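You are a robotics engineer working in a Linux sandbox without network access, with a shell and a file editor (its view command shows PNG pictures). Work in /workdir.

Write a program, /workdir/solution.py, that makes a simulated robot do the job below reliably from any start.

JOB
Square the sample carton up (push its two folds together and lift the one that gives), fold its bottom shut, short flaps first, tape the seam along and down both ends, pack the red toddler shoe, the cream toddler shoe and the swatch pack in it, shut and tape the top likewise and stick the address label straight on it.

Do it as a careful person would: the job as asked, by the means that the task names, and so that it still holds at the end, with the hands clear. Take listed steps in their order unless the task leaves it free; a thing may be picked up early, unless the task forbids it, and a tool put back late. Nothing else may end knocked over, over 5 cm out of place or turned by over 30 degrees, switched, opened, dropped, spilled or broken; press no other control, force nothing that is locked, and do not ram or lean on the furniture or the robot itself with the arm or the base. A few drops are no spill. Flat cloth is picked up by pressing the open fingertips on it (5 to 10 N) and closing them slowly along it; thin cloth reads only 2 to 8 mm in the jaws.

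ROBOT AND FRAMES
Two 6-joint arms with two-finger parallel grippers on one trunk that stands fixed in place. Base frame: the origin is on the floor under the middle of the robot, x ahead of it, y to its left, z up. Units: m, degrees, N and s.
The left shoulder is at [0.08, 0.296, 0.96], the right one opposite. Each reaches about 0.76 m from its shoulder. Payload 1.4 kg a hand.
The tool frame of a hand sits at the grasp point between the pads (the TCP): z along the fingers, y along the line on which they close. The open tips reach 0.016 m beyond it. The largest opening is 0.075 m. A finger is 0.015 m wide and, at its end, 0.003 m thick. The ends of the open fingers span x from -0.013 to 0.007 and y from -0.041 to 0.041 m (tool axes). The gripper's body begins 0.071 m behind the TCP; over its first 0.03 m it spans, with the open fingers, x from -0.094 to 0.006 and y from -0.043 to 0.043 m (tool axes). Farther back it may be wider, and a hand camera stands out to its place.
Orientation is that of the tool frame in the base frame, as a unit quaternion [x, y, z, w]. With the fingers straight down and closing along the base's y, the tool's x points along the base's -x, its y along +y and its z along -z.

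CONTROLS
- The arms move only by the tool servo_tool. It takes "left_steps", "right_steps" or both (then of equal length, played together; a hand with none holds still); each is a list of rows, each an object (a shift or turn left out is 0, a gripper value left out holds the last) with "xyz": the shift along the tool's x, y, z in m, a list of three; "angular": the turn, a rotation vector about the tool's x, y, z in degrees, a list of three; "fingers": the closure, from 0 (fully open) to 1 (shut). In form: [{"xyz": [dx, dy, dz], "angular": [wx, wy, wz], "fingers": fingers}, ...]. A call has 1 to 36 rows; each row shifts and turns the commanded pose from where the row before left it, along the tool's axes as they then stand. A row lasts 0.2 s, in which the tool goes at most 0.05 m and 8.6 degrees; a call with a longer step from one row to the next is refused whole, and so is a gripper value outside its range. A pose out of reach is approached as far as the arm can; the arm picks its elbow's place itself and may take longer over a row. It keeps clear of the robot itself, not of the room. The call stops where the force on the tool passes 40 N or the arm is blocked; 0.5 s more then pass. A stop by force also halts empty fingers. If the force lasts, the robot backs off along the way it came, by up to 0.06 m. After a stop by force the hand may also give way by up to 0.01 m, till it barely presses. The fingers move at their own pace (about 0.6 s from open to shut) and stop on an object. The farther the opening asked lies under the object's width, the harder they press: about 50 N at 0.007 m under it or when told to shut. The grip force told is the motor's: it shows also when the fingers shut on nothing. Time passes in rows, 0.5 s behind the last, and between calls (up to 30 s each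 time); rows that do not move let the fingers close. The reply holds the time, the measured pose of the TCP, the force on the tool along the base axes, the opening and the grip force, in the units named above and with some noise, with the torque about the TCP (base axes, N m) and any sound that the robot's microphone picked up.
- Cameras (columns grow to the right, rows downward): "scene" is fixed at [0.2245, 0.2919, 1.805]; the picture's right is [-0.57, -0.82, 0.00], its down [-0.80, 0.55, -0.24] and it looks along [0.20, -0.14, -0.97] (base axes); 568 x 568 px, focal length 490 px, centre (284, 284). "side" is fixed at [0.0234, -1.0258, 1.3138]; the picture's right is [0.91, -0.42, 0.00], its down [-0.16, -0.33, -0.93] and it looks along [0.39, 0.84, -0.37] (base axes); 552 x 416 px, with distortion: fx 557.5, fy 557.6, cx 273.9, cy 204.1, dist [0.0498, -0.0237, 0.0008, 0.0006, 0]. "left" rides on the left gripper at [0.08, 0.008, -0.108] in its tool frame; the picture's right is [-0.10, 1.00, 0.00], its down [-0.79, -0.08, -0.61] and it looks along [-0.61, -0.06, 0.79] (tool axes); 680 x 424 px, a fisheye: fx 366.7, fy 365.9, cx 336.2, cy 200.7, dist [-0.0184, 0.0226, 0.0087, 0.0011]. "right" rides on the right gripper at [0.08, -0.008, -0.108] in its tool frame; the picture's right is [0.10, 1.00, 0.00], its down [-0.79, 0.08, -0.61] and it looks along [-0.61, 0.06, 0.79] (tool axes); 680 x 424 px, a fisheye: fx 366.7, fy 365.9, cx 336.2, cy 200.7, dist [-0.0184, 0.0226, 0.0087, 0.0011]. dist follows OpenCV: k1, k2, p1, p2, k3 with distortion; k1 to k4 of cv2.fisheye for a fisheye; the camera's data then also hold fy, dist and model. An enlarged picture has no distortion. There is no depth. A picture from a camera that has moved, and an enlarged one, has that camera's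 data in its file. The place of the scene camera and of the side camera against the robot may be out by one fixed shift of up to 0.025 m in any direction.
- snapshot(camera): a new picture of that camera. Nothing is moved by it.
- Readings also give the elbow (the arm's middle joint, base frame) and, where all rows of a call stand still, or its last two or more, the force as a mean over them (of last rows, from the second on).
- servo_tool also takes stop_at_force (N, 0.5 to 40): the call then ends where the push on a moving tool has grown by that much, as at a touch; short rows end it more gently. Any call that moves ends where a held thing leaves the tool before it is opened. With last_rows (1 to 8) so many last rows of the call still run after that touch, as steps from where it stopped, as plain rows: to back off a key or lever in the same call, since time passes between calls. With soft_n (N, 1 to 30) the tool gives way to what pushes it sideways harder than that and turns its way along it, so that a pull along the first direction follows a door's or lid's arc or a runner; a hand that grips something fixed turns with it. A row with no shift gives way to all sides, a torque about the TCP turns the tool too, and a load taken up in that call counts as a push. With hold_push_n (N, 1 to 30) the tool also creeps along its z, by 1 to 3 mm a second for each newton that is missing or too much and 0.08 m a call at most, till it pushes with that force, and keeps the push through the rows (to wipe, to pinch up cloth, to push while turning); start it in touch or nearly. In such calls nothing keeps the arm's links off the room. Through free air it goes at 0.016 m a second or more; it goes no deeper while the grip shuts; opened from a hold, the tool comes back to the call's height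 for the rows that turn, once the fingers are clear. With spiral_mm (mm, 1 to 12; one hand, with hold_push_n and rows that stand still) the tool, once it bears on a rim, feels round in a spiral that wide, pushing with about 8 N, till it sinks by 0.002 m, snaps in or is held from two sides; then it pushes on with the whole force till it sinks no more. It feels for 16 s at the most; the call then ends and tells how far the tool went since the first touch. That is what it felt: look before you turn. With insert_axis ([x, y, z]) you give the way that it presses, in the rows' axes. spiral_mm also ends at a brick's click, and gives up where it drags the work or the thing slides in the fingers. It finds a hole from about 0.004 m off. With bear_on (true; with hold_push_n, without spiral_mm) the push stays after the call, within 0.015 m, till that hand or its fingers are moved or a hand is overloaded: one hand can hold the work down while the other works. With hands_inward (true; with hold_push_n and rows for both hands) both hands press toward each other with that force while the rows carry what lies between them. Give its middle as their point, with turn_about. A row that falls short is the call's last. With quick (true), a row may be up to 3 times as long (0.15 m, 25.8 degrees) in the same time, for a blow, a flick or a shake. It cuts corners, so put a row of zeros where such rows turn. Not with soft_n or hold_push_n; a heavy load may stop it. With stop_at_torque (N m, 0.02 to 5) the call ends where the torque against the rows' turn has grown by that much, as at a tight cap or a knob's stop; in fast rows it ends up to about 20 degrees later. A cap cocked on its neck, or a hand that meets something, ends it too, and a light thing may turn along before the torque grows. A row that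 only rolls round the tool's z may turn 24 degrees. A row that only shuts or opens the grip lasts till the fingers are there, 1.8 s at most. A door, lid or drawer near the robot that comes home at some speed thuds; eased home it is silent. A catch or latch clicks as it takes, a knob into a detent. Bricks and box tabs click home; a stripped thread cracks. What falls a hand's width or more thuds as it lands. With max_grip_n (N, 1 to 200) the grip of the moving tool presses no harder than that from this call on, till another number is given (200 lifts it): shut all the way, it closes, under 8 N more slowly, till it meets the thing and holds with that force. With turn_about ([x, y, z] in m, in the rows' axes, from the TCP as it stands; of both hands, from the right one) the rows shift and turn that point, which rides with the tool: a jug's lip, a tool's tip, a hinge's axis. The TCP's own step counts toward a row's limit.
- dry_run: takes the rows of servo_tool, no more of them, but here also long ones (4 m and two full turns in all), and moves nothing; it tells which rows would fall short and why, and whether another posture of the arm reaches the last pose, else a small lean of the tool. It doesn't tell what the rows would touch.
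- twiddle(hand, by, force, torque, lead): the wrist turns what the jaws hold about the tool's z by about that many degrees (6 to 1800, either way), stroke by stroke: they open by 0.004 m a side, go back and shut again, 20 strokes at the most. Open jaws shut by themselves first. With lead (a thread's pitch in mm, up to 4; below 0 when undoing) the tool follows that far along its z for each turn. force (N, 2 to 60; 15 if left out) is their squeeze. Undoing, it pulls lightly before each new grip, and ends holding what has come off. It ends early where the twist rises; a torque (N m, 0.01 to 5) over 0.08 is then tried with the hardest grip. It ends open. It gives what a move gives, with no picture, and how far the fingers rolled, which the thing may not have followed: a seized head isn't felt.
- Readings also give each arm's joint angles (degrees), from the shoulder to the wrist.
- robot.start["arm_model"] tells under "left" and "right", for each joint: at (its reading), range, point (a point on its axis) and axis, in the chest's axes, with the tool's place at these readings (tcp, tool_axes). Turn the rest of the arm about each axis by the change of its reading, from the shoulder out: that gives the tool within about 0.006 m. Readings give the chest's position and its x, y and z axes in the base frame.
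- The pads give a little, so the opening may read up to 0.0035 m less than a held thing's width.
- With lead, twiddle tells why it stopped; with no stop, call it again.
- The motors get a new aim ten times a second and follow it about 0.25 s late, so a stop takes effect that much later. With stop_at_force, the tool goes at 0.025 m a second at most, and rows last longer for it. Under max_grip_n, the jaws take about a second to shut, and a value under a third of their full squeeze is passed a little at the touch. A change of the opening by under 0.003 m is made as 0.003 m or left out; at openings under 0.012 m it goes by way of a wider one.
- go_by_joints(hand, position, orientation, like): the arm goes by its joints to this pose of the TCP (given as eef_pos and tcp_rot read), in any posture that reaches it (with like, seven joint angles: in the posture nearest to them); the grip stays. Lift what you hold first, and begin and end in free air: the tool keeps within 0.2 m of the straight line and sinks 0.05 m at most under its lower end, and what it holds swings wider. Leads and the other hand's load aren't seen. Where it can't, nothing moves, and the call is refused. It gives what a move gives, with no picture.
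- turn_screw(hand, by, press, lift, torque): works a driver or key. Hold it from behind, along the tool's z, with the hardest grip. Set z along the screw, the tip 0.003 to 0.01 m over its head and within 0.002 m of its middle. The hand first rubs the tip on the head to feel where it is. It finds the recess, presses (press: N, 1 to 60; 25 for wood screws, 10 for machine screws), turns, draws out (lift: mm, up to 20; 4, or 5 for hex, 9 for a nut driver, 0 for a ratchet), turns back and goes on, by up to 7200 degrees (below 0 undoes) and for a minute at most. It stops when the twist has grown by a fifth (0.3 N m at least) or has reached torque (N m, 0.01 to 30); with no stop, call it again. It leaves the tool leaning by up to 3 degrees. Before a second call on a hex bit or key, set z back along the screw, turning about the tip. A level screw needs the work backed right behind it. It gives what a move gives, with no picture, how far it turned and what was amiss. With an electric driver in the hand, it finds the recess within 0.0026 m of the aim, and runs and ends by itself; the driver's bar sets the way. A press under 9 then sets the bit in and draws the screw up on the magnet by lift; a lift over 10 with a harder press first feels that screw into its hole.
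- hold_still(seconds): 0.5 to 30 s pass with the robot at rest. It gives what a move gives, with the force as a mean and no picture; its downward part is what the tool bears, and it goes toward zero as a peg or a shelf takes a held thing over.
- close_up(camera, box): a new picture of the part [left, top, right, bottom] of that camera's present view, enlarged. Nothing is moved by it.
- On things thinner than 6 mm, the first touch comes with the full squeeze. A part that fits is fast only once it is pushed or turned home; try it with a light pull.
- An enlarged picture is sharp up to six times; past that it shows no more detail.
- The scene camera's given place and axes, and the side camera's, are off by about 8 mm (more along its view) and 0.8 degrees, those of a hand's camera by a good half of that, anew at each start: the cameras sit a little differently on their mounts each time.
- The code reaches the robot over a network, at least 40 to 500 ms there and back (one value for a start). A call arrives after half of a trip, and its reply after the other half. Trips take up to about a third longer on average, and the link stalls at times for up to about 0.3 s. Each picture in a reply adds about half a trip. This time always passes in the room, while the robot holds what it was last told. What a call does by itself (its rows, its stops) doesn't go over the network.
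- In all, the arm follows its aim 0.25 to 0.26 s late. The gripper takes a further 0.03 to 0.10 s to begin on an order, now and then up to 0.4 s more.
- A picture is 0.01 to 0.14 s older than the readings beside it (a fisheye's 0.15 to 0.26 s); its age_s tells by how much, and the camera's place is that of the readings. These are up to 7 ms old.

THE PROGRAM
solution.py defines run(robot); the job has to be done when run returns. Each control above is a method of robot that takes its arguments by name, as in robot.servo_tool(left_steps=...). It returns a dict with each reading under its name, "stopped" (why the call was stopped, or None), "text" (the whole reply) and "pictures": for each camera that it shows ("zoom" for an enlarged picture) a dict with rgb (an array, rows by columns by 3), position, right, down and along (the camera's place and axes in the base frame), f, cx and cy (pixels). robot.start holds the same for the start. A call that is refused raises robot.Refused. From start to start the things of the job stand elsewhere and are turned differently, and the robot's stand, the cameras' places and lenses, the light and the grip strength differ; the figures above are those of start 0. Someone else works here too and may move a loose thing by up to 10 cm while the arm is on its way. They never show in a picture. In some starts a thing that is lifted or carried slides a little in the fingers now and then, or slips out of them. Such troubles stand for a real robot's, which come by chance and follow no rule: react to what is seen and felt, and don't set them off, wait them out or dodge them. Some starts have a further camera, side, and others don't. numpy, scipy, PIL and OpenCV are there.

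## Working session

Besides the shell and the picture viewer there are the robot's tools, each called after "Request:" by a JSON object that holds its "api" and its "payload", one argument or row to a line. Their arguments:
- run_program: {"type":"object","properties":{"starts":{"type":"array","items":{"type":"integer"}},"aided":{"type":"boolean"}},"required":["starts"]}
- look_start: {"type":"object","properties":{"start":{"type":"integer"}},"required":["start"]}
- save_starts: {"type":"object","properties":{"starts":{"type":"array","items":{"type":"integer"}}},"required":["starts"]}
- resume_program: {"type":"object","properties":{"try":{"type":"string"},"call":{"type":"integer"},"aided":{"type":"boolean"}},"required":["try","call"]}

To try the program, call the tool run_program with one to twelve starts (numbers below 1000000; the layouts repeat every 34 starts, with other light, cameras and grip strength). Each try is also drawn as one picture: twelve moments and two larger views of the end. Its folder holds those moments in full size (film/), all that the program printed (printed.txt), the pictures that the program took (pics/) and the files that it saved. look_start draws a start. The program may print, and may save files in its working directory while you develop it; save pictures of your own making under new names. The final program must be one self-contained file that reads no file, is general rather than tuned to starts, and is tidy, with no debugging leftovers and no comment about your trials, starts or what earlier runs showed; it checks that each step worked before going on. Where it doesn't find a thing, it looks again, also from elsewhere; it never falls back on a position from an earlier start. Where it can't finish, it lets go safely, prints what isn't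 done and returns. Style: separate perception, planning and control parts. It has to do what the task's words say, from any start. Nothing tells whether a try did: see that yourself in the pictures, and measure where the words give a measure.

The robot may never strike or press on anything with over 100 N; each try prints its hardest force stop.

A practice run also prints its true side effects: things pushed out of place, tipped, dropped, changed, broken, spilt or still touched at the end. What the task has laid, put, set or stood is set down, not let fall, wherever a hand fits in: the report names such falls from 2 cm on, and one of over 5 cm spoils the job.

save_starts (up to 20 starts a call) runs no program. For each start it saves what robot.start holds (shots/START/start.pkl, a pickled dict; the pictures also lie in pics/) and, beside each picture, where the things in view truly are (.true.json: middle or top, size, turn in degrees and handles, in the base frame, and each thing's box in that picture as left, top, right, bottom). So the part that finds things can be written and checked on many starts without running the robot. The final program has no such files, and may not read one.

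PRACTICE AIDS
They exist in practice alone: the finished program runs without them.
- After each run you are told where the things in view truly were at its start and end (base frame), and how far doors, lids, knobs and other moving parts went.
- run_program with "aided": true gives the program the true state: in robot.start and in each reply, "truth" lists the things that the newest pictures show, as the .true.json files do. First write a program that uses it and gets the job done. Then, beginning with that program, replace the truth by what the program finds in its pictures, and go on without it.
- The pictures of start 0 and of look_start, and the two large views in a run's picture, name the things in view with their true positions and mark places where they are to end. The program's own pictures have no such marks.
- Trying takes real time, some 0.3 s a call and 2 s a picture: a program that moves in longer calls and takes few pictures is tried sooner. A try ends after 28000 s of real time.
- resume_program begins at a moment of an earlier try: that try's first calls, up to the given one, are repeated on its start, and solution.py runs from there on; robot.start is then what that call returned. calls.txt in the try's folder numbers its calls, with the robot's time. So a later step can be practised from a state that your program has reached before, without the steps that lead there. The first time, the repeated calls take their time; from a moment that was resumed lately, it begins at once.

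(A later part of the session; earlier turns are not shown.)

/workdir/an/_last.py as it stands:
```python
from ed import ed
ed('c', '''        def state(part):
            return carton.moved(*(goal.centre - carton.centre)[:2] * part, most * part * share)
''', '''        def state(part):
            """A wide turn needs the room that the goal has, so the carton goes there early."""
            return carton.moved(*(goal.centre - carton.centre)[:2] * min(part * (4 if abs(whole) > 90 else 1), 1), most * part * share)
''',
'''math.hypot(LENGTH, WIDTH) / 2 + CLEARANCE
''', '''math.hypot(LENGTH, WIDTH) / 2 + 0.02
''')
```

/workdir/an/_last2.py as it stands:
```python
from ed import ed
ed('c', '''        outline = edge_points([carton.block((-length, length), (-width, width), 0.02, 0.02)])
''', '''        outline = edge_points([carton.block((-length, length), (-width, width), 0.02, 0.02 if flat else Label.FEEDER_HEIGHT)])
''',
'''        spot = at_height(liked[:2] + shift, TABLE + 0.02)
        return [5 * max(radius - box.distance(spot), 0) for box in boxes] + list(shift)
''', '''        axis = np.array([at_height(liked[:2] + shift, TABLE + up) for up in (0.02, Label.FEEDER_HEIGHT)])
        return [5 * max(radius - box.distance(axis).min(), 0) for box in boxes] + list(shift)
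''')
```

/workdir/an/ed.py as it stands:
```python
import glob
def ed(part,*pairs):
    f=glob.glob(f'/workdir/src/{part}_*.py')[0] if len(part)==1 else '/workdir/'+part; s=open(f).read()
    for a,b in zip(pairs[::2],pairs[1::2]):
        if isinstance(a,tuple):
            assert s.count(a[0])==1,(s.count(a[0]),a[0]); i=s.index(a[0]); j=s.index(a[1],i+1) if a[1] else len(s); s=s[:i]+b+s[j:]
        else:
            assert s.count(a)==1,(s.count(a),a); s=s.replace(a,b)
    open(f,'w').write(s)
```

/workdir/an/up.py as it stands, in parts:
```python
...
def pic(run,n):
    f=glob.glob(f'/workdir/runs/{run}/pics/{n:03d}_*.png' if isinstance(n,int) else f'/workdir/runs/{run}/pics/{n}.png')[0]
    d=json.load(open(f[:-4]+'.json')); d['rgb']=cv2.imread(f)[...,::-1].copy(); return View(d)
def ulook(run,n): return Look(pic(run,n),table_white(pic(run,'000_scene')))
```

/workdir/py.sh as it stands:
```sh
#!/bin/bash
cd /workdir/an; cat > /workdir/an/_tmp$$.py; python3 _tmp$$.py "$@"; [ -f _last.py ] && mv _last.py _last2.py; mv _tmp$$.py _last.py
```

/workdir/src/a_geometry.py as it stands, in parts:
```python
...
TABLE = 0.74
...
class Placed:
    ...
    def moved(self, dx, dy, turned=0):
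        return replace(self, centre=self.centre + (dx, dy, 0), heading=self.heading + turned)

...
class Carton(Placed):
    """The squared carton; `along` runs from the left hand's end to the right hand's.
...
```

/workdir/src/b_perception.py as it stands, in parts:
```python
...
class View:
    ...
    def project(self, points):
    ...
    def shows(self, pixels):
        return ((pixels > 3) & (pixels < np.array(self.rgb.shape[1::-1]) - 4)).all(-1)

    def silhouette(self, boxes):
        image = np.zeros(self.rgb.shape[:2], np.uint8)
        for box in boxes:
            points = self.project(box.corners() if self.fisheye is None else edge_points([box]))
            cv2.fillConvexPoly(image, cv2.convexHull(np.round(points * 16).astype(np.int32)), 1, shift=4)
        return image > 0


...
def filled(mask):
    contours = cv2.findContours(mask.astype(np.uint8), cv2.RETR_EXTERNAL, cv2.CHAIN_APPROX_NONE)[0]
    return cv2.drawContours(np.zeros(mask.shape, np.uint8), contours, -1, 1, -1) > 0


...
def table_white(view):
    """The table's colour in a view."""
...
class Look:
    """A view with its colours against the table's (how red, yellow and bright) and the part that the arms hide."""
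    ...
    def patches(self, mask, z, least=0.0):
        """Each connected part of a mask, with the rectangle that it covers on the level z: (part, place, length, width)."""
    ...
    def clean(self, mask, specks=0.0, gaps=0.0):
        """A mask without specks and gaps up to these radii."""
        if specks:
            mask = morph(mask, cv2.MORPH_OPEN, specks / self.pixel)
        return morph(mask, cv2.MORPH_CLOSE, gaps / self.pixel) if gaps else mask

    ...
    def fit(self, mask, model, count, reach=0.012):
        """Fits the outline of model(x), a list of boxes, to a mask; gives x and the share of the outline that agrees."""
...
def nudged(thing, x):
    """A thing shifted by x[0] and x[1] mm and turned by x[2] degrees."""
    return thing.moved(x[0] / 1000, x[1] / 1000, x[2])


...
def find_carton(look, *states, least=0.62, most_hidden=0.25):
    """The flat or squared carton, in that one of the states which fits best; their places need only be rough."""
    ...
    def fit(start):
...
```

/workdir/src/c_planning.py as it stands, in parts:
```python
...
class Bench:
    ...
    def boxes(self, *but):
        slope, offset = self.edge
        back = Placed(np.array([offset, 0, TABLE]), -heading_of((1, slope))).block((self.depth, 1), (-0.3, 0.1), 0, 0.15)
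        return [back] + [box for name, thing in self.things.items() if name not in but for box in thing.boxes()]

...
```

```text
truly, at the start (base frame, m): sample carton middle [0.499, 0.073, 0.742], turned -84.0 degrees; toddler shoe middle [0.398, 0.37, 0.762], turned 8.0 degrees; sample carton inside top [0.455, 0.069, 0.828], turned -84.0 degrees; toddler shoe middle [0.404, 0.509, 0.763], turned 98.0 degrees; swatch pack middle [0.49, 0.474, 0.752], turned -108.0 degrees; address label middle [0.504, -0.318, 0.815], turned -84.0 degrees; label feeder middle [0.53, -0.316, 0.777], turned -84.0 degrees; sample carton left bottom flap middle [0.406, 0.099, 0.749], turned to 0.0 degrees (shut 90.0, open 0.0); red tape gun middle [0.494, 0.263, 0.769], turned 16.0 degrees; sample carton right bottom flap middle [0.43, -0.14, 0.745], turned to -0.0 degrees (shut 90.0, open 0.0); sample carton front bottom flap middle [0.406, 0.064, 0.742], turned to 0.0 degrees (shut 90.0, open 0.0); sample carton left wall middle [0.495, 0.108, 0.749], turned to 2.0 degrees (shut 90.0, open 0.0); sample carton back bottom flap middle [0.423, -0.105, 0.752], turned to 0.0 degrees (shut 90.0, open 0.0); sample carton left top flap middle [0.585, 0.117, 0.749], turned to 0.0 degrees (shut 90.0, open 0.0); sample carton back wall middle [0.516, -0.096, 0.752], turned to 178.0 degrees (shut 90.0, open 0.0); cream jar middle [0.448, -0.721, 0.763], turned -84.0 degrees
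truly, at the end (base frame, m): sample carton middle [0.404, -0.021, 0.792], turned 73.0 degrees; toddler shoe middle [0.47, 0.009, 0.768], turned 74.0 degrees; sample carton inside top [0.487, -0.046, 0.748], turned 73.0 degrees; toddler shoe middle [0.532, -0.017, 0.768], turned -110.0 degrees; swatch pack middle [0.467, -0.126, 0.76], turned 72.0 degrees; address label middle [0.447, -0.033, 0.845], turned -21.0 degrees; cream jar middle [0.448, -0.721, 0.763], turned -84.0 degrees
truly, parts that move: sample carton left bottom flap turns from 90 (shut) to 0 (open) degrees: 0 at the start, 0 to 154.4 on the way, 89.7 at the end; sample carton right bottom flap turns from 90 (shut) to 0 (open) degrees: -0 at the start, -0 to 161 on the way, 89.7 at the end; sample carton front bottom flap turns from 90 (shut) to 0 (open) degrees: 0 at the start, 0 to 90.7 on the way, 90 at the end; sample carton left wall turns from 90 (shut) to 0 (open) degrees: 2 at the start, 2 to 135 on the way, 90.5 at the end; sample carton back bottom flap turns from 90 (shut) to 0 (open) degrees: 0 at the start, -3.7 to 90.8 on the way, 90 at the end; sample carton left top flap turns from 90 (shut) to 0 (open) degrees: 0 at the start, -1.4 to 114.7 on the way, 89.9 at the end; sample carton back wall turns from 90 (shut) to 0 (open) degrees: 178 at the start, 45 to 178 on the way, 89.5 at the end; sample carton front top flap turns from 90 (shut) to 0 (open) degrees: 0 at the start, 0 to 90.3 on the way, 90.1 at the end
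The carton is packed, taped and labelled.

start 171: the program ran to its end; ended at 1465 s after 578 calls; force stops 0; side effects: none; picture: runs/083_start171/film.png
truly, at the start (base frame, m): toddler shoe middle [0.366, 0.262, 0.762], turned -2.0 degrees; sample carton inside top [0.425, -0.1, 0.828], turned -112.0 degrees; toddler shoe middle [0.345, 0.365, 0.763], turned 159.0 degrees; swatch pack middle [0.547, 0.306, 0.752], turned -155.0 degrees; address label middle [0.267, -0.503, 0.815], turned -83.0 degrees; red tape gun middle [0.432, 0.109, 0.769], turned 4.0 degrees; sample carton back bottom flap middle [0.316, -0.239, 0.752], turned to 0.0 degrees (shut 90.0, open 0.0); sample carton front bottom flap middle [0.379, -0.082, 0.742], turned to 0.0 degrees (shut 90.0, open 0.0); sample carton left bottom flap middle [0.396, -0.051, 0.749], turned to 0.0 degrees (shut 90.0, open 0.0); sample carton right bottom flap middle [0.306, -0.273, 0.745], turned to -0.0 degrees (shut 90.0, open 0.0); sample carton back wall middle [0.403, -0.274, 0.752], turned to 178.0 degrees (shut 90.0, open 0.0); sample carton left wall middle [0.479, -0.084, 0.749], turned to 2.0 degrees (shut 90.0, open 0.0); sample carton back top flap middle [0.49, -0.309, 0.752], turned to 0.0 degrees (shut 90.0, open 0.0); sample carton front top flap middle [0.553, -0.152, 0.742], turned to 0.0 degrees (shut 90.0, open 0.0); sample carton right top flap middle [0.473, -0.341, 0.745], turned to -0.0 degrees (shut 90.0, open 0.0); sample carton left top flap middle [0.563, -0.118, 0.749], turned to 0.0 degrees (shut 90.0, open 0.0)
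truly, at the end (base frame, m): sample carton middle [0.311, -0.115, 0.792], turned 61.0 degrees; toddler shoe middle [0.37, -0.112, 0.769], turned 57.0 degrees; sample carton inside top [0.387, -0.158, 0.748], turned 61.0 degrees; toddler shoe middle [0.425, -0.152, 0.768], turned -117.0 degrees; swatch pack middle [0.351, -0.231, 0.76], turned 62.0 degrees; address label middle [0.356, -0.144, 0.845], turned -25.0 degrees; label feeder middle [0.293, -0.5, 0.777], turned -83.0 degrees; sample carton left wall middle [0.326, -0.266, 0.792], turned to 91.3 degrees (shut 90.0, open 0.0); sample carton left top flap middle [0.348, -0.229, 0.839], turned to 89.9 degrees (shut 90.0, open 0.0); cream jar middle [0.191, -0.845, 0.763], turned -96.0 degrees; sample carton left bottom flap middle [0.348, -0.229, 0.745], turned to 89.7 degrees (shut 90.0, open 0.0)
truly, parts that move: sample carton back bottom flap turns from 90 (shut) to 0 (open) degrees: 0 at the start, -5.4 to 90.6 on the way, 90 at the end; sample carton front bottom flap turns from 90 (shut) to 0 (open) degrees: 0 at the start, 0 to 90.6 on the way, 90 at the end; sample carton left bottom flap turns from 90 (shut) to 0 (open) degrees: 0 at the start, 0 to 162.1 on the way, 89.7 at the end; sample carton right bottom flap turns from 90 (shut) to 0 (open) degrees: -0 at the start, -0 to 161.9 on the way, 89.7 at the end; sample carton back wall turns from 90 (shut) to 0 (open) degrees: 178 at the start, 45 to 178 on the way, 88.7 at the end; sample carton left wall turns from 90 (shut) to 0 (open) degrees: 2 at the start, 2 to 135 on the way, 91.3 at the end; sample carton back top flap turns from 90 (shut) to 0 (open) degrees: 0 at the start, -1.4 to 90.3 on the way, 90.2 at the end; sample carton front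 top flap turns from 90 (shut) to 0 (open) degrees: 0 at the start, 0 to 90.3 on the way, 90.1 at the end
Trying again: the swatch pack does not go in.
Trying again: what the fingers held has left them.
The carton is packed, taped and labelled.
```

View /workdir/runs/083_start162/film.png

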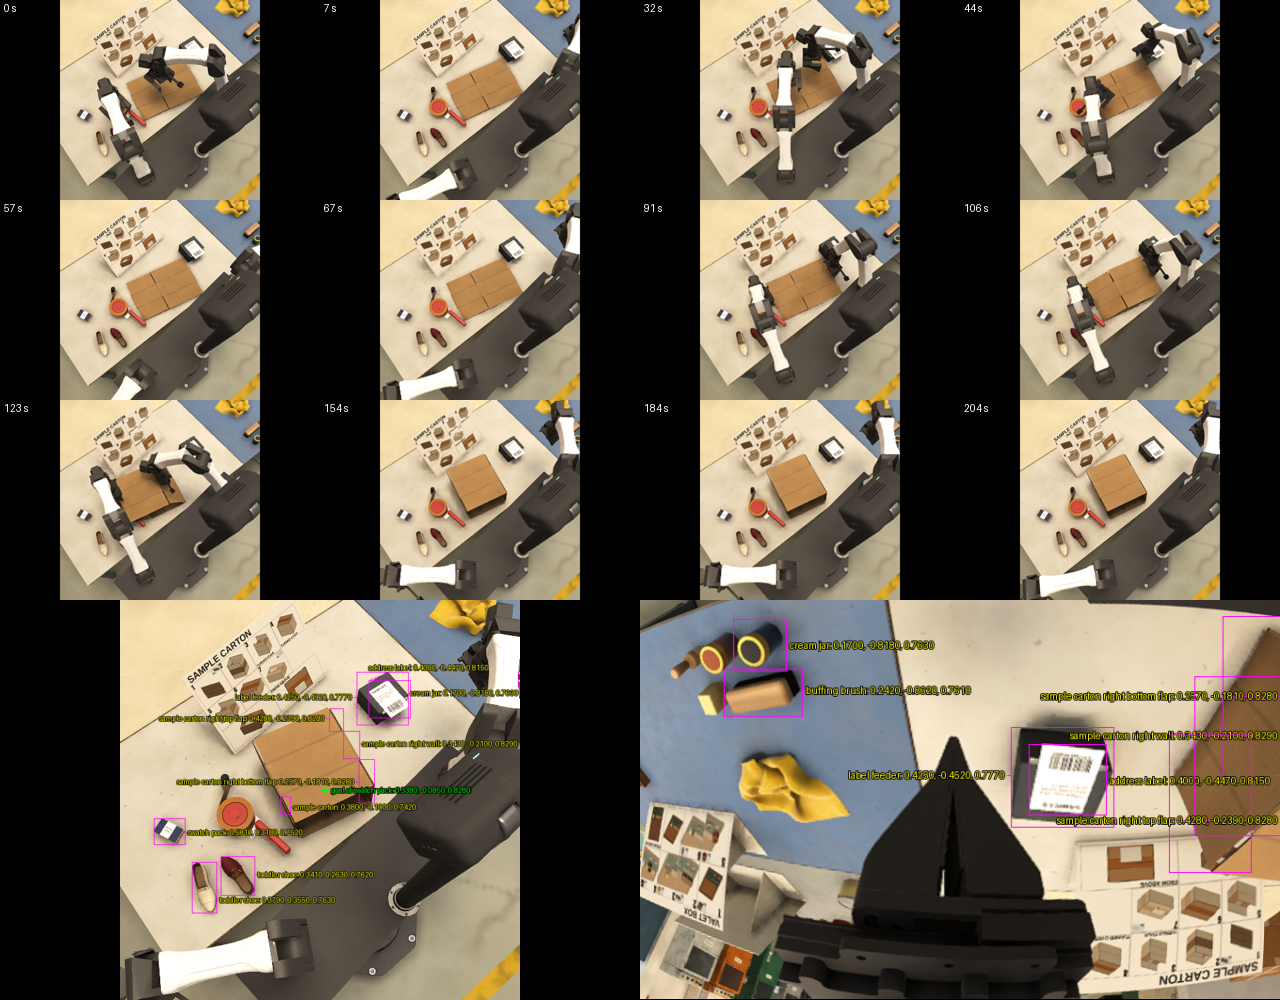

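```bash
cd /workdir; cat /tmp/fake_after2.txt | awk '{$2=$3=$4=$5=$6=$7=""; print}' | grep -E "\["; ls runs/083_start162/pics | grep png | tail -12 | tr '\n' ' '; cat an/up.py an/pp.py
```

```text
1       15: [high lab 1.10]
2       3: [strain 1.1] 9: [edge -46] [edge -46]
4       9: [edge -48] [edge -48]
5       3: [strain 1.0]
7       9: [edge -47] [edge -47] [edge -43]
8       15: [strain 1.3] [high lab 1.06]
9       15: [high lab 1.06]
10       15: [high lab 1.07]
11       8: [high swa 1.06] 9: [edge -42] [edge -42]
13       14: [label 15: [ 420. -165.] h-111 + [-15. 25. 76.]]
14       3: [strain 1.1]
15       15: [strain 1.0]
20       9: [edge -46] [edge -45] 10: [strain 1.0] 15: [high lab 1.02]
23       3: [strain 1.0] 9: [edge -48] [edge -48]
25       9: [edge -43] [edge -44]
27       14: [label 12: [ 384. -126.] h-115 + [-7. 16. 80.]]
28       15: [strain 1.1] [high lab 1.06]
30       15: [high lab 1.06]
055_zoom.png 056_zoom.png 057_zoom.png 058_zoom.png 059_zoom.png 064_left.png 089_zoom.png 092_zoom.png 095_zoom.png 099_zoom.png 102_zoom.png 104_zoom.png """looks from an unaided run's pics"""
from pl import *
import json,glob,cv2
def pic(run,n):
    f=glob.glob(f'/workdir/runs/{run}/pics/{n:03d}_*.png' if isinstance(n,int) else f'/workdir/runs/{run}/pics/{n}.png')[0]
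    d=json.load(open(f[:-4]+'.json')); d['rgb']=cv2.imread(f)[...,::-1].copy(); return View(d)
def ulook(run,n): return Look(pic(run,n),table_white(pic(run,'000_scene')))
"""pp.py cols size RUN_startS:n,n  -> sheet of an unaided run's pictures"""
import sys,glob,cv2,numpy as np
ims=[]; w=int(sys.argv[2]); cols=int(sys.argv[1])
for a in sys.argv[3:]:
    r,ns=a.split(':')
    for n in ns.split(','):
        im=cv2.imread(glob.glob(f'/workdir/runs/{r}/pics/{int(n):03d}_*.png')[0]); im=cv2.resize(im,(w,w),interpolation=cv2.INTER_AREA)
        cv2.putText(im,r[9:]+':'+n,(4,16),0,.5,(0,255,255),1); ims.append(im)
ims+=[ims[0]*0]*(-len(ims)%cols); cv2.imwrite('/workdir/pics/a.png',np.vstack([np.hstack(ims[i:i+cols]) for i in range(0,len(ims),cols)]))
```

```bash
cd /workdir && ./py.sh <<'E'
from up import *
run='083_start162'
st=Carton(np.array([.38,-.1,TABLE]),-109,lying=True)
ims=[]
for n in (55,57,59,104):
    try: L=ulook(run,n)
    except Exception as e: print(n,e); continue
    f=find_carton(L,st,least=.3)
    colour=L.brown
    walled_in = L.clean(filled(L.clean(colour, gaps=0.005)), 0.02)
    mask = L.clean(L.clean(colour | walled_in, gaps=0.001), 0.002, 0.005)
    mask = np.any([part for part, *_ in L.patches(mask, TABLE, 0.003)] or [mask], axis=0)
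    v=lambda x: replace(nudged(st,x),shear=x[3])
    x,a=L.fit(mask,lambda x:v(x).boxes(),4)
    cov=L.view.silhouette(v(x).boxes())
    print(n,f,x.round(1),a,(mask|L.dark|L.reddish)[cov].mean())
    im=L.view.rgb[...,::-1].copy()
    cv2.drawContours(im,cv2.findContours(mask.astype(np.uint8),cv2.RETR_LIST,cv2.CHAIN_APPROX_NONE)[0],-1,(0,255,0),1)
    cv2.drawContours(im,cv2.findContours(cov.astype(np.uint8),cv2.RETR_LIST,cv2.CHAIN_APPROX_NONE)[0],-1,(255,0,0),1)
    ims.append(cv2.resize(im,(600,600)))
cv2.imwrite('/workdir/pics/a.png',np.hstack(ims[1:3]))
E
ls runs/083_start162/pics | grep png | tr '\n' ' '
```

```text
55 Carton(centre=array([ 0.3955, -0.1381,  0.74  ]), heading=np.float64(-110.09026319306003), upper=(0, 0, 0), lower=(0, 0, 0), lying=True, shear=np.float64(-84.56873818040664)) [ 15.5 -38.1  -1.1 -84.6   1.4] 0.8863636363636364 0.9977813193337708
57 Carton(centre=array([ 0.3981, -0.1395,  0.74  ]), heading=np.float64(-109.2558011858793), upper=(0, 0, 0), lower=(0, 0, 0), lying=True, shear=np.float64(-85.25025311969087)) [  7.4 -33.2  -0.7 -76.2   1. ] 0.7878787878787878 0.9984541549080582
59 Carton(centre=array([ 0.3871, -0.1229,  0.74  ]), heading=np.float64(-111.95789510885542), upper=(0, 0, 0), lower=(0, 0, 0), lying=True, shear=np.float64(-79.23516941452773)) [  6.3 -21.8  -3.2 -78.5   6.6] 0.7804878048780488 0.9993747394747812
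104 Carton(centre=array([ 0.4114, -0.0709,  0.74  ]), heading=np.float64(-108.67439923938227), upper=(0, 0, 0), lower=(0, 0, 0), lying=True, shear=np.float64(-6.472317326922841)) [29.3 30.   0.3 -4.8  7.4] 0.0 0.9837649880095923
000_left.png 000_right.png 000_scene.png 000_side.png 003_scene.png 008_left.png 009_right.png 014_left.png 015_right.png 020_left.png 021_right.png 026_left.png 027_right.png 032_left.png 033_right.png 036_zoom.png 037_scene.png 038_zoom.png 039_zoom.png 041_zoom.png 042_zoom.png 043_zoom.png 045_zoom.png 046_zoom.png 047_zoom.png 048_zoom.png 049_zoom.png 052_zoom.png 053_zoom.png 054_zoom.png 055_zoom.png 056_zoom.png 057_zoom.png 058_zoom.png 059_zoom.png 064_left.png 089_zoom.png 092_zoom.png 095_zoom.png 099_zoom.png 102_zoom.png 104_zoom.png 
```

View /workdir/pics/a.png

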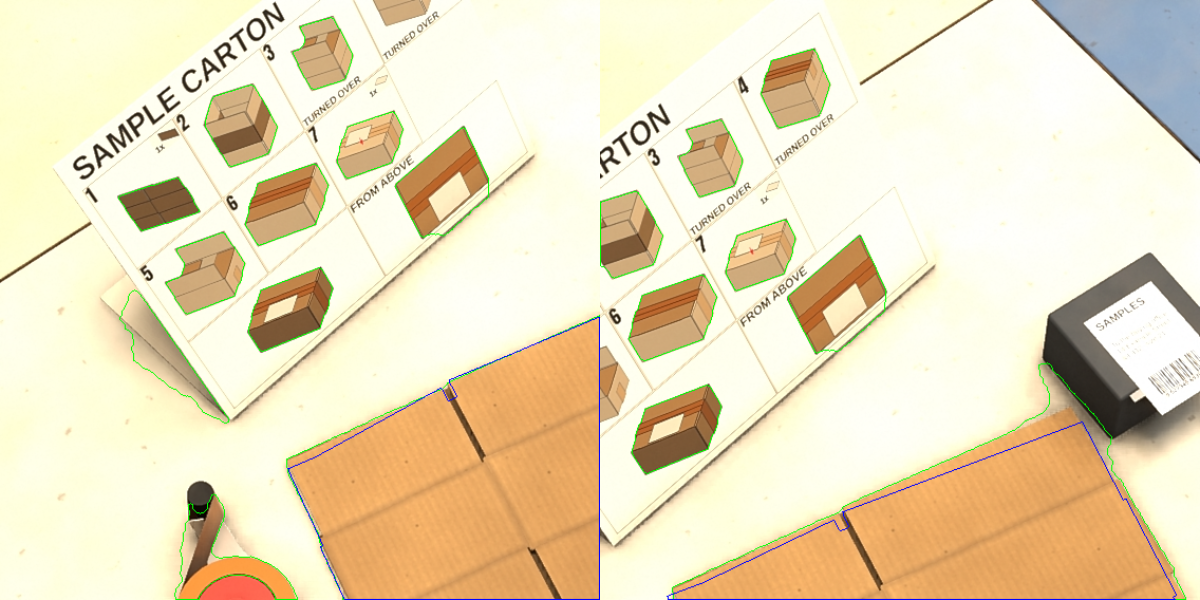

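```bash
cd /workdir && ./py.sh <<'E'
from up import *
run='083_start162'
st=Carton(np.array([.38,-.1,TABLE]),-109,lying=True)
ims=[]
print('white',table_white(pic(run,'000_scene')),table_white(pic(run,'037_scene')))
for n in (89,92,95,99,102,104):
    L=ulook(run,n)
    f=find_carton(L,st,least=.3)
    colour=L.brown
    walled_in = L.clean(filled(L.clean(colour, gaps=0.005)), 0.02)
    mask = L.clean(L.clean(colour | walled_in, gaps=0.001), 0.002, 0.005)
    mask = np.any([part for part, *_ in L.patches(mask, TABLE, 0.003)] or [mask], axis=0)
    v=lambda x: replace(nudged(st.moved(.03,.03),x),shear=x[3])
    x,a=L.fit(mask,lambda x:v(x).boxes(),4)
    cov=L.view.silhouette(v(x).boxes())
    print(n,bool(f),x.round(1),a,(mask|L.dark|L.reddish)[cov].mean())
    im=L.view.rgb[...,::-1].copy()
    cv2.drawContours(im,cv2.findContours(mask.astype(np.uint8),cv2.RETR_LIST,cv2.CHAIN_APPROX_NONE)[0],-1,(0,255,0),1)
    cv2.drawContours(im,cv2.findContours(cov.astype(np.uint8),cv2.RETR_LIST,cv2.CHAIN_APPROX_NONE)[0],-1,(255,0,0),1)
    ims.append(cv2.resize(im,(600,600)))
cv2.imwrite('/workdir/pics/a.png',np.hstack(ims[1:3]))
# whites over all runs/shots
import glob
seen={}
for d in sorted(glob.glob('/workdir/runs/*_start*')):
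    s=int(d.split('start')[-1].split('_')[0]) if d.split('start')[-1].split('_')[0].isdigit() else None
    if s is None or s in seen: continue
    try: seen[s]=table_white(pic(d.split('/')[-1],'000_scene'))
    except Exception as e: pass
print(len(seen))
print([(s,tuple(int(v) for v in w)) for s,w in sorted(seen.items(),key=lambda k:-k[1][:2].sum())[:25]])
E
```

```text
white [255. 255. 244.] [255. 255. 244.]
89 True [-1.4  1.3  0.6 -5.7  7.8] 0.0 0.9907717261396619
92 False [-2.1  1.3  0.3 -4.8  8.4] 0.0 0.9832052255160838
95 True [ 0.2 -0.6  0.4 -5.4  6.5] 0.5603448275862069 0.9840078406999259
99 False [-2.9  1.8  0.5 -4.5  9.1] 0.0 0.9901480799511276
102 False [-3.6  2.1  0.1 -4.   9.7] 0.0 0.983279210305598
104 True [-0.5 -0.3  0.4 -5.   7.1] 0.0 0.9840417884698327
116
[(162, (255, 255, 244)), (33, (254, 249, 226)), (75, (253, 238, 207)), (111, (249, 242, 232)), (145, (253, 237, 215)), (165, (249, 241, 223)), (115, (251, 237, 225)), (136, (253, 230, 208)), (88, (246, 233, 206)), (87, (244, 233, 217)), (110, (244, 231, 216)), (5, (242, 230, 200)), (77, (242, 228, 216)), (153, (240, 230, 208)), (91, (240, 228, 208)), (100, (240, 223, 191)), (163, (241, 222, 203)), (109, (243, 219, 200)), (103, (234, 227, 216)), (134, (239, 222, 195)), (170, (231, 225, 202)), (92, (230, 225, 222)), (169, (234, 221, 203)), (123, (233, 221, 199)), (157, (227, 227, 221))]
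```

View /workdir/pics/a.png

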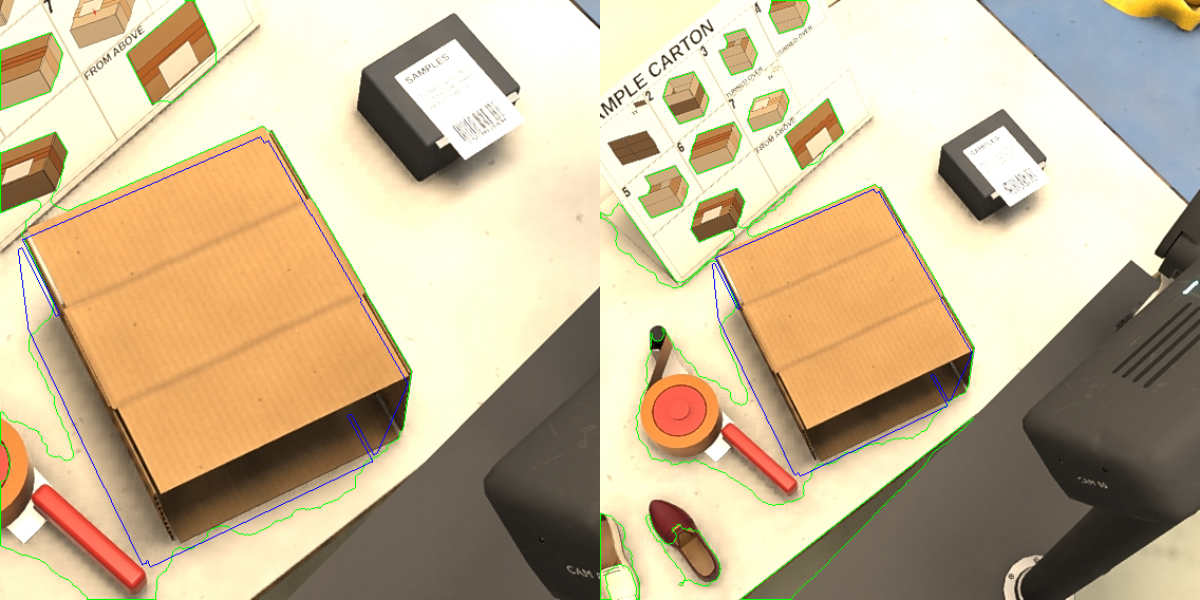

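```bash
cd /workdir && ./py.sh <<'E'
from up import *
import glob
runs={}
for d in sorted(glob.glob('/workdir/runs/*_start*')):
    t=d.split('start')[-1]
    if t.isdigit() and glob.glob(d+'/pics/003_scene.png'): runs[int(t)]=d.split('/')[-1]
def cols(view):
    spots = np.stack(np.meshgrid(np.arange(0.3, 0.68, 0.01), np.arange(-0.5, 0.55, 0.01), [TABLE]), -1).reshape(-1, 3)
    pixels = view.project(spots)
    columns, rows = pixels[view.shows(pixels)].astype(int).T
    return view.rgb[rows, columns].astype(float)
for s in (162,33,75,111,145,165,115,136,88,87,110,153,163,170,169,157):
    if s not in runs: continue
    for n in ('000_scene','003_scene'):
        v=pic(runs[s],n); w=table_white(v); c=cols(v)
        lim=min(250,w.max()*.88)
        d=c[(c.max(1)<(250 if s==162 else lim))]; d=d[d[:,2]>.6*w[2]]
        h=np.median(d/d[:,2:],axis=0)
        print(s,n,w,(w/w[2])[:2].round(3),len(d),h[:2].round(3),end=' | ')
    print()
print([ (n,table_white(pic('083_start162',n))) for n in (8,9,14,15,64)])
E
```

```text
162 000_scene [255. 255. 244.] [1.045 1.045] 223 [1.303 1.195] | 162 003_scene [255. 255. 245.] [1.041 1.041] 142 [1.344 1.211] | 
33 000_scene [254. 249. 226.] [1.124 1.102] 426 [1.186 1.125] | 33 003_scene [254. 248. 225.] [1.129 1.102] 367 [1.188 1.128] | 
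75 000_scene [253. 238. 207.] [1.222 1.15 ] 892 [1.307 1.195] | 75 003_scene [250.  233.5 202. ] [1.238 1.156] 707 [1.31  1.196] | 
111 000_scene [249.  242.  232.5] [1.071 1.041] 478 [1.106 1.065] | 111 003_scene [249. 242. 232.] [1.073 1.043] 334 [1.109 1.066] | 
145 000_scene [253.  237.  215.5] [1.174 1.1  ] 723 [1.221 1.123] | 145 003_scene [236. 220. 198.] [1.192 1.111] 513 [1.222 1.121] | 
115 000_scene [251. 237. 225.] [1.116 1.053] 1478 [1.237 1.127] | 115 003_scene [210. 193. 172.] [1.221 1.122] 396 [1.269 1.144] | 
88 000_scene [246. 233. 206.] [1.194 1.131] 472 [1.278 1.177] | 88 003_scene [249. 236. 210.] [1.186 1.124] 503 [1.283 1.182] | 
87 000_scene [244. 233. 217.] [1.124 1.074] 926 [1.165 1.093] | 87 003_scene [240. 229. 214.] [1.121 1.07 ] 769 [1.167 1.095] | 
110 000_scene [244. 231. 216.] [1.13  1.069] 654 [1.172 1.089] | 110 003_scene [243. 229. 215.] [1.13  1.065] 665 [1.174 1.089] | 
163 000_scene [241. 222. 203.] [1.187 1.094] 266 [1.291 1.138] | 163 003_scene [238. 218. 200.] [1.19 1.09] 311 [1.291 1.135] | 
170 000_scene [231. 225. 202.] [1.144 1.114] 543 [1.187 1.132] | 170 003_scene [230. 224. 202.] [1.139 1.109] 317 [1.216 1.147] | 
169 000_scene [234. 221. 203.] [1.153 1.089] 463 [1.189 1.1  ] | 169 003_scene [230. 216. 197.] [1.168 1.096] 383 [1.206 1.109] | 
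157 000_scene [227. 227. 221.] [1.027 1.027] 578 [1.057 1.042] | 157 003_scene [221. 220. 213.] [1.038 1.033] 431 [1.068 1.046] | 
[(8, array([221., 206., 177.])), (9, array([213., 198., 171.])), (14, array([229., 215., 185.])), (15, array([211., 196., 167.])), (64, array([239., 224., 193.]))]
```

```bash
cd /workdir && ./py.sh <<'E'
from ed import ed
ed('b', '''    """The table's colour in a view."""
''', '''    """The table's colour in a view. Overexposure bleaches it; then its hue is taken from its lightly shaded parts."""
''',
'''    return np.median(colours[(blue >= low) & (blue <= high)], axis=0)
''', '''    white = np.median(colours[(blue >= low) & (blue <= high)], axis=0)
    shaded = colours[(blue > 0.6 * white[2]) & (blue < 0.8 * white[2])]
    if white.max() < 245 or len(shaded) < 20:
        return white
    return np.maximum(white, white[2] * np.median(shaded / shaded[:, 2:], axis=0) / (1.08, 1.04, 1))
''')
E
./py.sh <<'E'
from up import *
import glob
runs={}
for d in sorted(glob.glob('/workdir/runs/*_start*')):
    t=d.split('start')[-1]
    if t.isdigit() and glob.glob(d+'/pics/003_scene.png'): runs[int(t)]=d.split('/')[-1]
for s in (162,33,75,111,145,115,88):
    print(s,[table_white(pic(runs[s],n)).round() for n in ('000_scene','003_scene')])
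run='083_start162'
W=table_white(pic(run,37)); print(W)
ul=lambda n:Look(pic(run,n),W)
st=Carton(np.array([.38,-.1,TABLE]),-109,lying=True)
ims=[]
for n in (89,92,95,99,102,104):
    L=ul(n); f=find_carton(L,st,least=.3)
    colour=L.brown
    walled_in = L.clean(filled(L.clean(colour, gaps=0.005)), 0.02)
    mask = L.clean(L.clean(colour | walled_in, gaps=0.001), 0.002, 0.005)
    mask = np.any([part for part, *_ in L.patches(mask, TABLE, 0.003)] or [mask], axis=0)
    v=lambda x: replace(nudged(st.moved(.03,.03),x),shear=x[3])
    x,a=L.fit(mask,lambda x:v(x).boxes(),4)
    cov=L.view.silhouette(v(x).boxes())
    print(n,bool(f),x.round(1),a,(mask|L.dark|L.reddish)[cov].mean())
    im=L.view.rgb[...,::-1].copy()
    cv2.drawContours(im,cv2.findContours(mask.astype(np.uint8),cv2.RETR_LIST,cv2.CHAIN_APPROX_NONE)[0],-1,(0,255,0),1)
    cv2.drawContours(im,cv2.findContours(cov.astype(np.uint8),cv2.RETR_LIST,cv2.CHAIN_APPROX_NONE)[0],-1,(255,0,0),1)
    ims.append(cv2.resize(im,(600,600)))
for n in (38,39,41,42,43,45,52,53):
    L=ul(n); print(n,{k:(lambda f:f and ((f.centre[:2]*1000).round(),round(f.heading)))(fn(L)) for k,fn in dict(g=find_gun,l=find_label_on_feeder,r=find_red_shoe,c=find_cream_shoe,s=find_swatch).items()})
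cv2.imwrite('/workdir/pics/a.png',np.hstack([ims[1],cv2.resize(pic(run,38).rgb[...,::-1],(600,600))]))
E
```

```text
162 [array([300., 285., 244.]), array([305., 286., 245.])]
33 [array([254., 249., 226.]), array([254., 248., 225.])]
75 [array([253., 239., 207.]), array([250., 234., 202.])]
111 [array([249., 242., 232.]), array([249., 242., 232.])]
145 [array([253., 237., 216.]), array([236., 220., 198.])]
115 [array([258., 244., 225.]), array([210., 193., 172.])]
88 [array([246., 236., 206.]), array([251., 241., 210.])]
[304.1878 285.2429 244.    ]
89 True [ -0.7 -21.4   0.5   3.9  -0.3] 1.0 0.9946696951102237
92 True [ -0.8 -21.2   0.4   3.7  -0.5] 1.0 0.9915538214367684
95 True [ -0.7 -21.    0.3   3.9  -0.5] 0.993421052631579 0.9870640880567843
99 True [ -0.9 -21.2   0.4   3.9  -0.3] 1.0 0.9948585882654838
102 True [ -0.8 -21.1   0.4   3.7  -0.4] 1.0 0.99171219982552
104 True [ -0.9 -20.8   0.4   3.8  -0.5] 1.0 0.9872355756858304
38 {'g': (array([457., 134.]), 3), 'l': None, 'r': (array([368., 264.]), 355), 'c': None, 's': (array([606., 320.]), 18)}
39 {'g': None, 'l': (array([ 430., -446.]), 170), 'r': None, 'c': None, 's': None}
41 {'g': (array([457., 134.]), 4), 'l': None, 'r': (array([368., 264.]), 355), 'c': (array([407., 355.]), 153), 's': (array([606., 320.]), 18)}
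42 {'g': (array([457., 135.]), 4), 'l': None, 'r': (array([368., 264.]), 355), 'c': (array([407., 355.]), 153), 's': (array([606., 321.]), 18)}
43 {'g': (array([456., 134.]), 4), 'l': None, 'r': (array([368., 264.]), 355), 'c': (array([407., 355.]), 153), 's': (array([606., 321.]), 18)}
45 {'g': (array([457., 135.]), 4), 'l': None, 'r': None, 'c': None, 's': (array([606., 321.]), 18)}
52 {'g': (array([456., 134.]), 3), 'l': None, 'r': (array([368., 264.]), 355), 'c': (array([407., 355.]), 153), 's': (array([606., 320.]), 18)}
53 {'g': (array([457., 135.]), 4), 'l': None, 'r': (array([368., 264.]), 355), 'c': (array([407., 355.]), 153), 's': (array([606., 321.]), 18)}
```

View /workdir/pics/a.png

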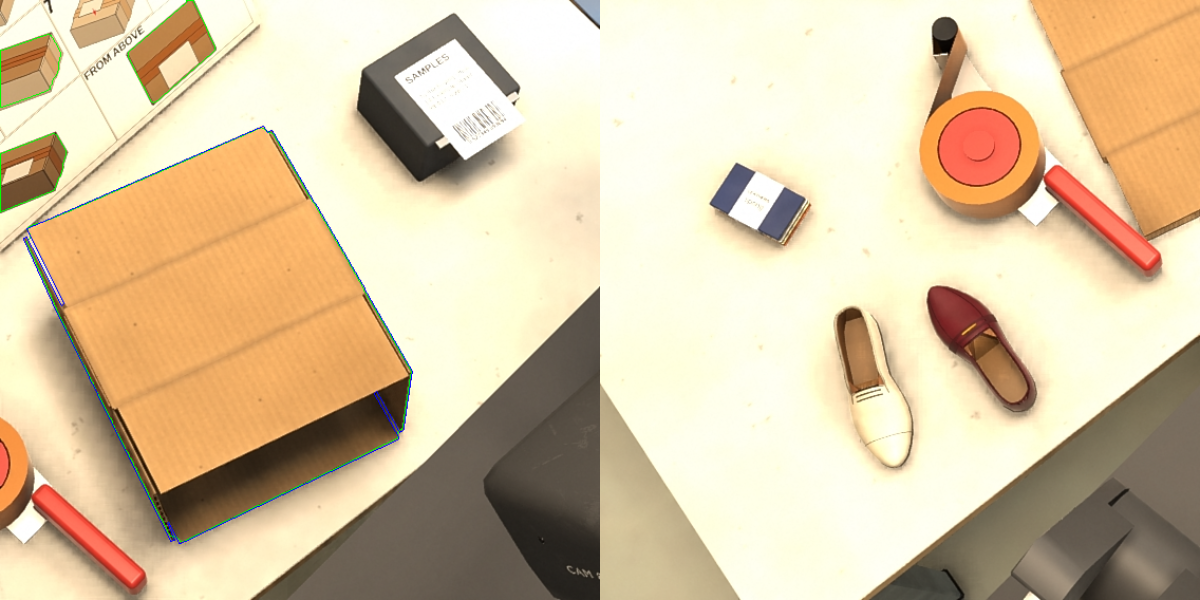

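View /workdir/runs/083_start160/film.png

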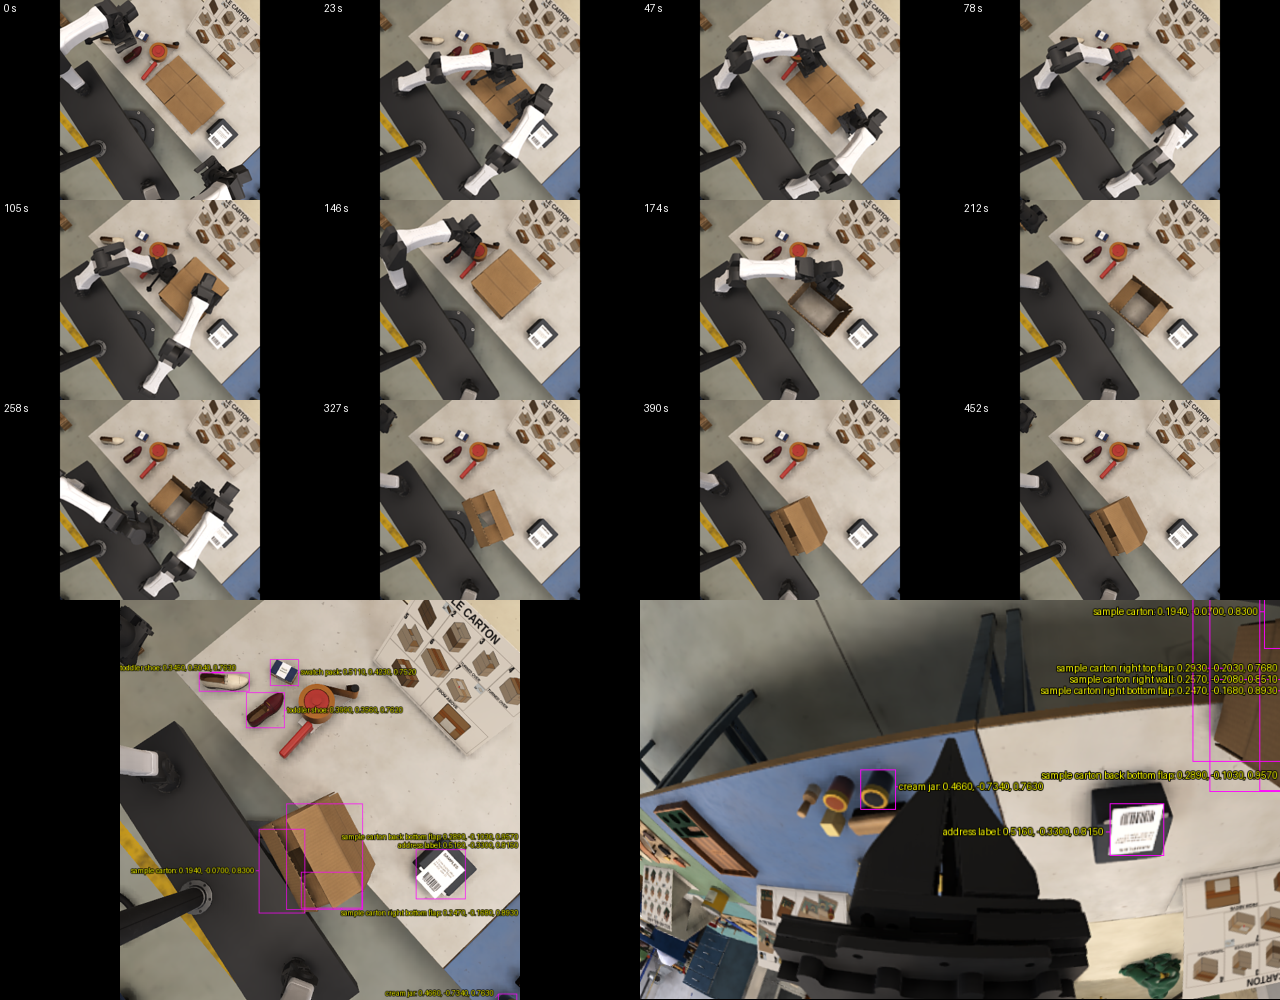

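```bash
cd /workdir && ls runs/083_start160/pics | grep png | tr '\n' ' '; echo; ls runs/083_start166/pics | grep png | tail -50 | tr '\n' ' '
```

```text
000_left.png 000_right.png 000_scene.png 000_side.png 002_scene.png 007_left.png 008_right.png 013_left.png 014_right.png 019_left.png 020_right.png 025_left.png 026_right.png 031_left.png 032_right.png 035_zoom.png 036_scene.png 037_zoom.png 038_zoom.png 064_zoom.png 081_zoom.png 090_zoom.png 093_zoom.png 104_zoom.png 115_zoom.png 117_zoom.png 118_zoom.png 122_zoom.png 123_zoom.png 124_zoom.png 133_zoom.png 134_zoom.png 136_zoom.png 149_zoom.png 151_zoom.png 154_zoom.png 155_zoom.png 158_zoom.png 160_zoom.png 162_zoom.png 163_zoom.png 165_zoom.png 167_zoom.png 169_zoom.png 172_zoom.png 175_zoom.png 177_zoom.png 
271_zoom.png 272_zoom.png 281_zoom.png 291_zoom.png 293_zoom.png 303_zoom.png 325_zoom.png 327_zoom.png 337_zoom.png 346_zoom.png 356_zoom.png 358_zoom.png 366_left.png 370_left.png 380_zoom.png 382_zoom.png 384_zoom.png 396_left.png 401_left.png 411_zoom.png 414_zoom.png 422_zoom.png 431_zoom.png 445_zoom.png 447_zoom.png 448_zoom.png 450_zoom.png 458_zoom.png 474_zoom.png 493_zoom.png 495_zoom.png 514_zoom.png 532_zoom.png 534_zoom.png 552_zoom.png 571_zoom.png 573_zoom.png 590_zoom.png 609_zoom.png 611_zoom.png 631_zoom.png 651_zoom.png 653_zoom.png 671_zoom.png 691_zoom.png 693_zoom.png 714_zoom.png 732_zoom.png 734_zoom.png 750_zoom.png 
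```

```bash
cd /workdir && python3 an/pp.py 4 330 083_start160:104,115,117,118,122,123,124,133,134,136,149,151,154,155,158,160; sed -n '85,147p' runs/083_start160/calls.txt | cut -c1-60 | awk '{printf "%s; ", $0}' | cut -c1-2500
```

```text
85 258.2 s servo_tool; 86 259.7 s servo_tool; 87 264.0 s servo_tool; 88 279.0 s hold_still; 89 281.8 s servo_tool; 90 283.5 s servo_tool; 91 283.9 s close_up; 92 292.8 s servo_tool; 93 293.3 s close_up; 94 294.1 s close_up; 95 295.9 s servo_tool; 96 299.3 s servo_tool; 97 299.7 s close_up; 98 300.5 s close_up; 99 301.2 s close_up; 100 306.9 s servo_tool; 101 308.6 s servo_tool; 102 310.2 s servo_tool; 103 311.7 s servo_tool; 104 314.8 s servo_tool; 105 319.6 s servo_tool; 106 324.9 s servo_tool; 107 325.3 s close_up; 108 326.6 s close_up; 109 327.2 s close_up; 110 335.0 s servo_tool; 111 336.8 s servo_tool; 112 339.9 s servo_tool; 113 347.4 s servo_tool; 114 349.3 s servo_tool; 115 350.8 s servo_tool; 116 355.2 s servo_tool; 117 370.2 s hold_still; 118 373.5 s servo_tool; 119 375.2 s servo_tool; 120 375.7 s close_up; 121 384.5 s servo_tool; 122 384.9 s close_up; 123 390.5 s servo_tool; 124 390.9 s close_up; 125 392.4 s close_up; 126 394.1 s servo_tool; 127 397.6 s servo_tool; 128 398.0 s close_up; 129 403.6 s servo_tool; 130 404.0 s close_up; 131 409.7 s servo_tool; 132 410.2 s close_up; 133 411.8 s close_up; 134 412.4 s close_up; 135 418.1 s servo_tool; 136 418.6 s close_up; 137 424.0 s servo_tool; 138 424.4 s close_up; 139 427.9 s servo_tool; 140 431.3 s servo_tool; 141 431.7 s close_up; 142 437.1 s servo_tool; 143 437.5 s close_up; 144 443.6 s servo_tool; 145 444.0 s close_up; 146 447.9 s servo_tool; 147 451.3 s servo_tool; 
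```

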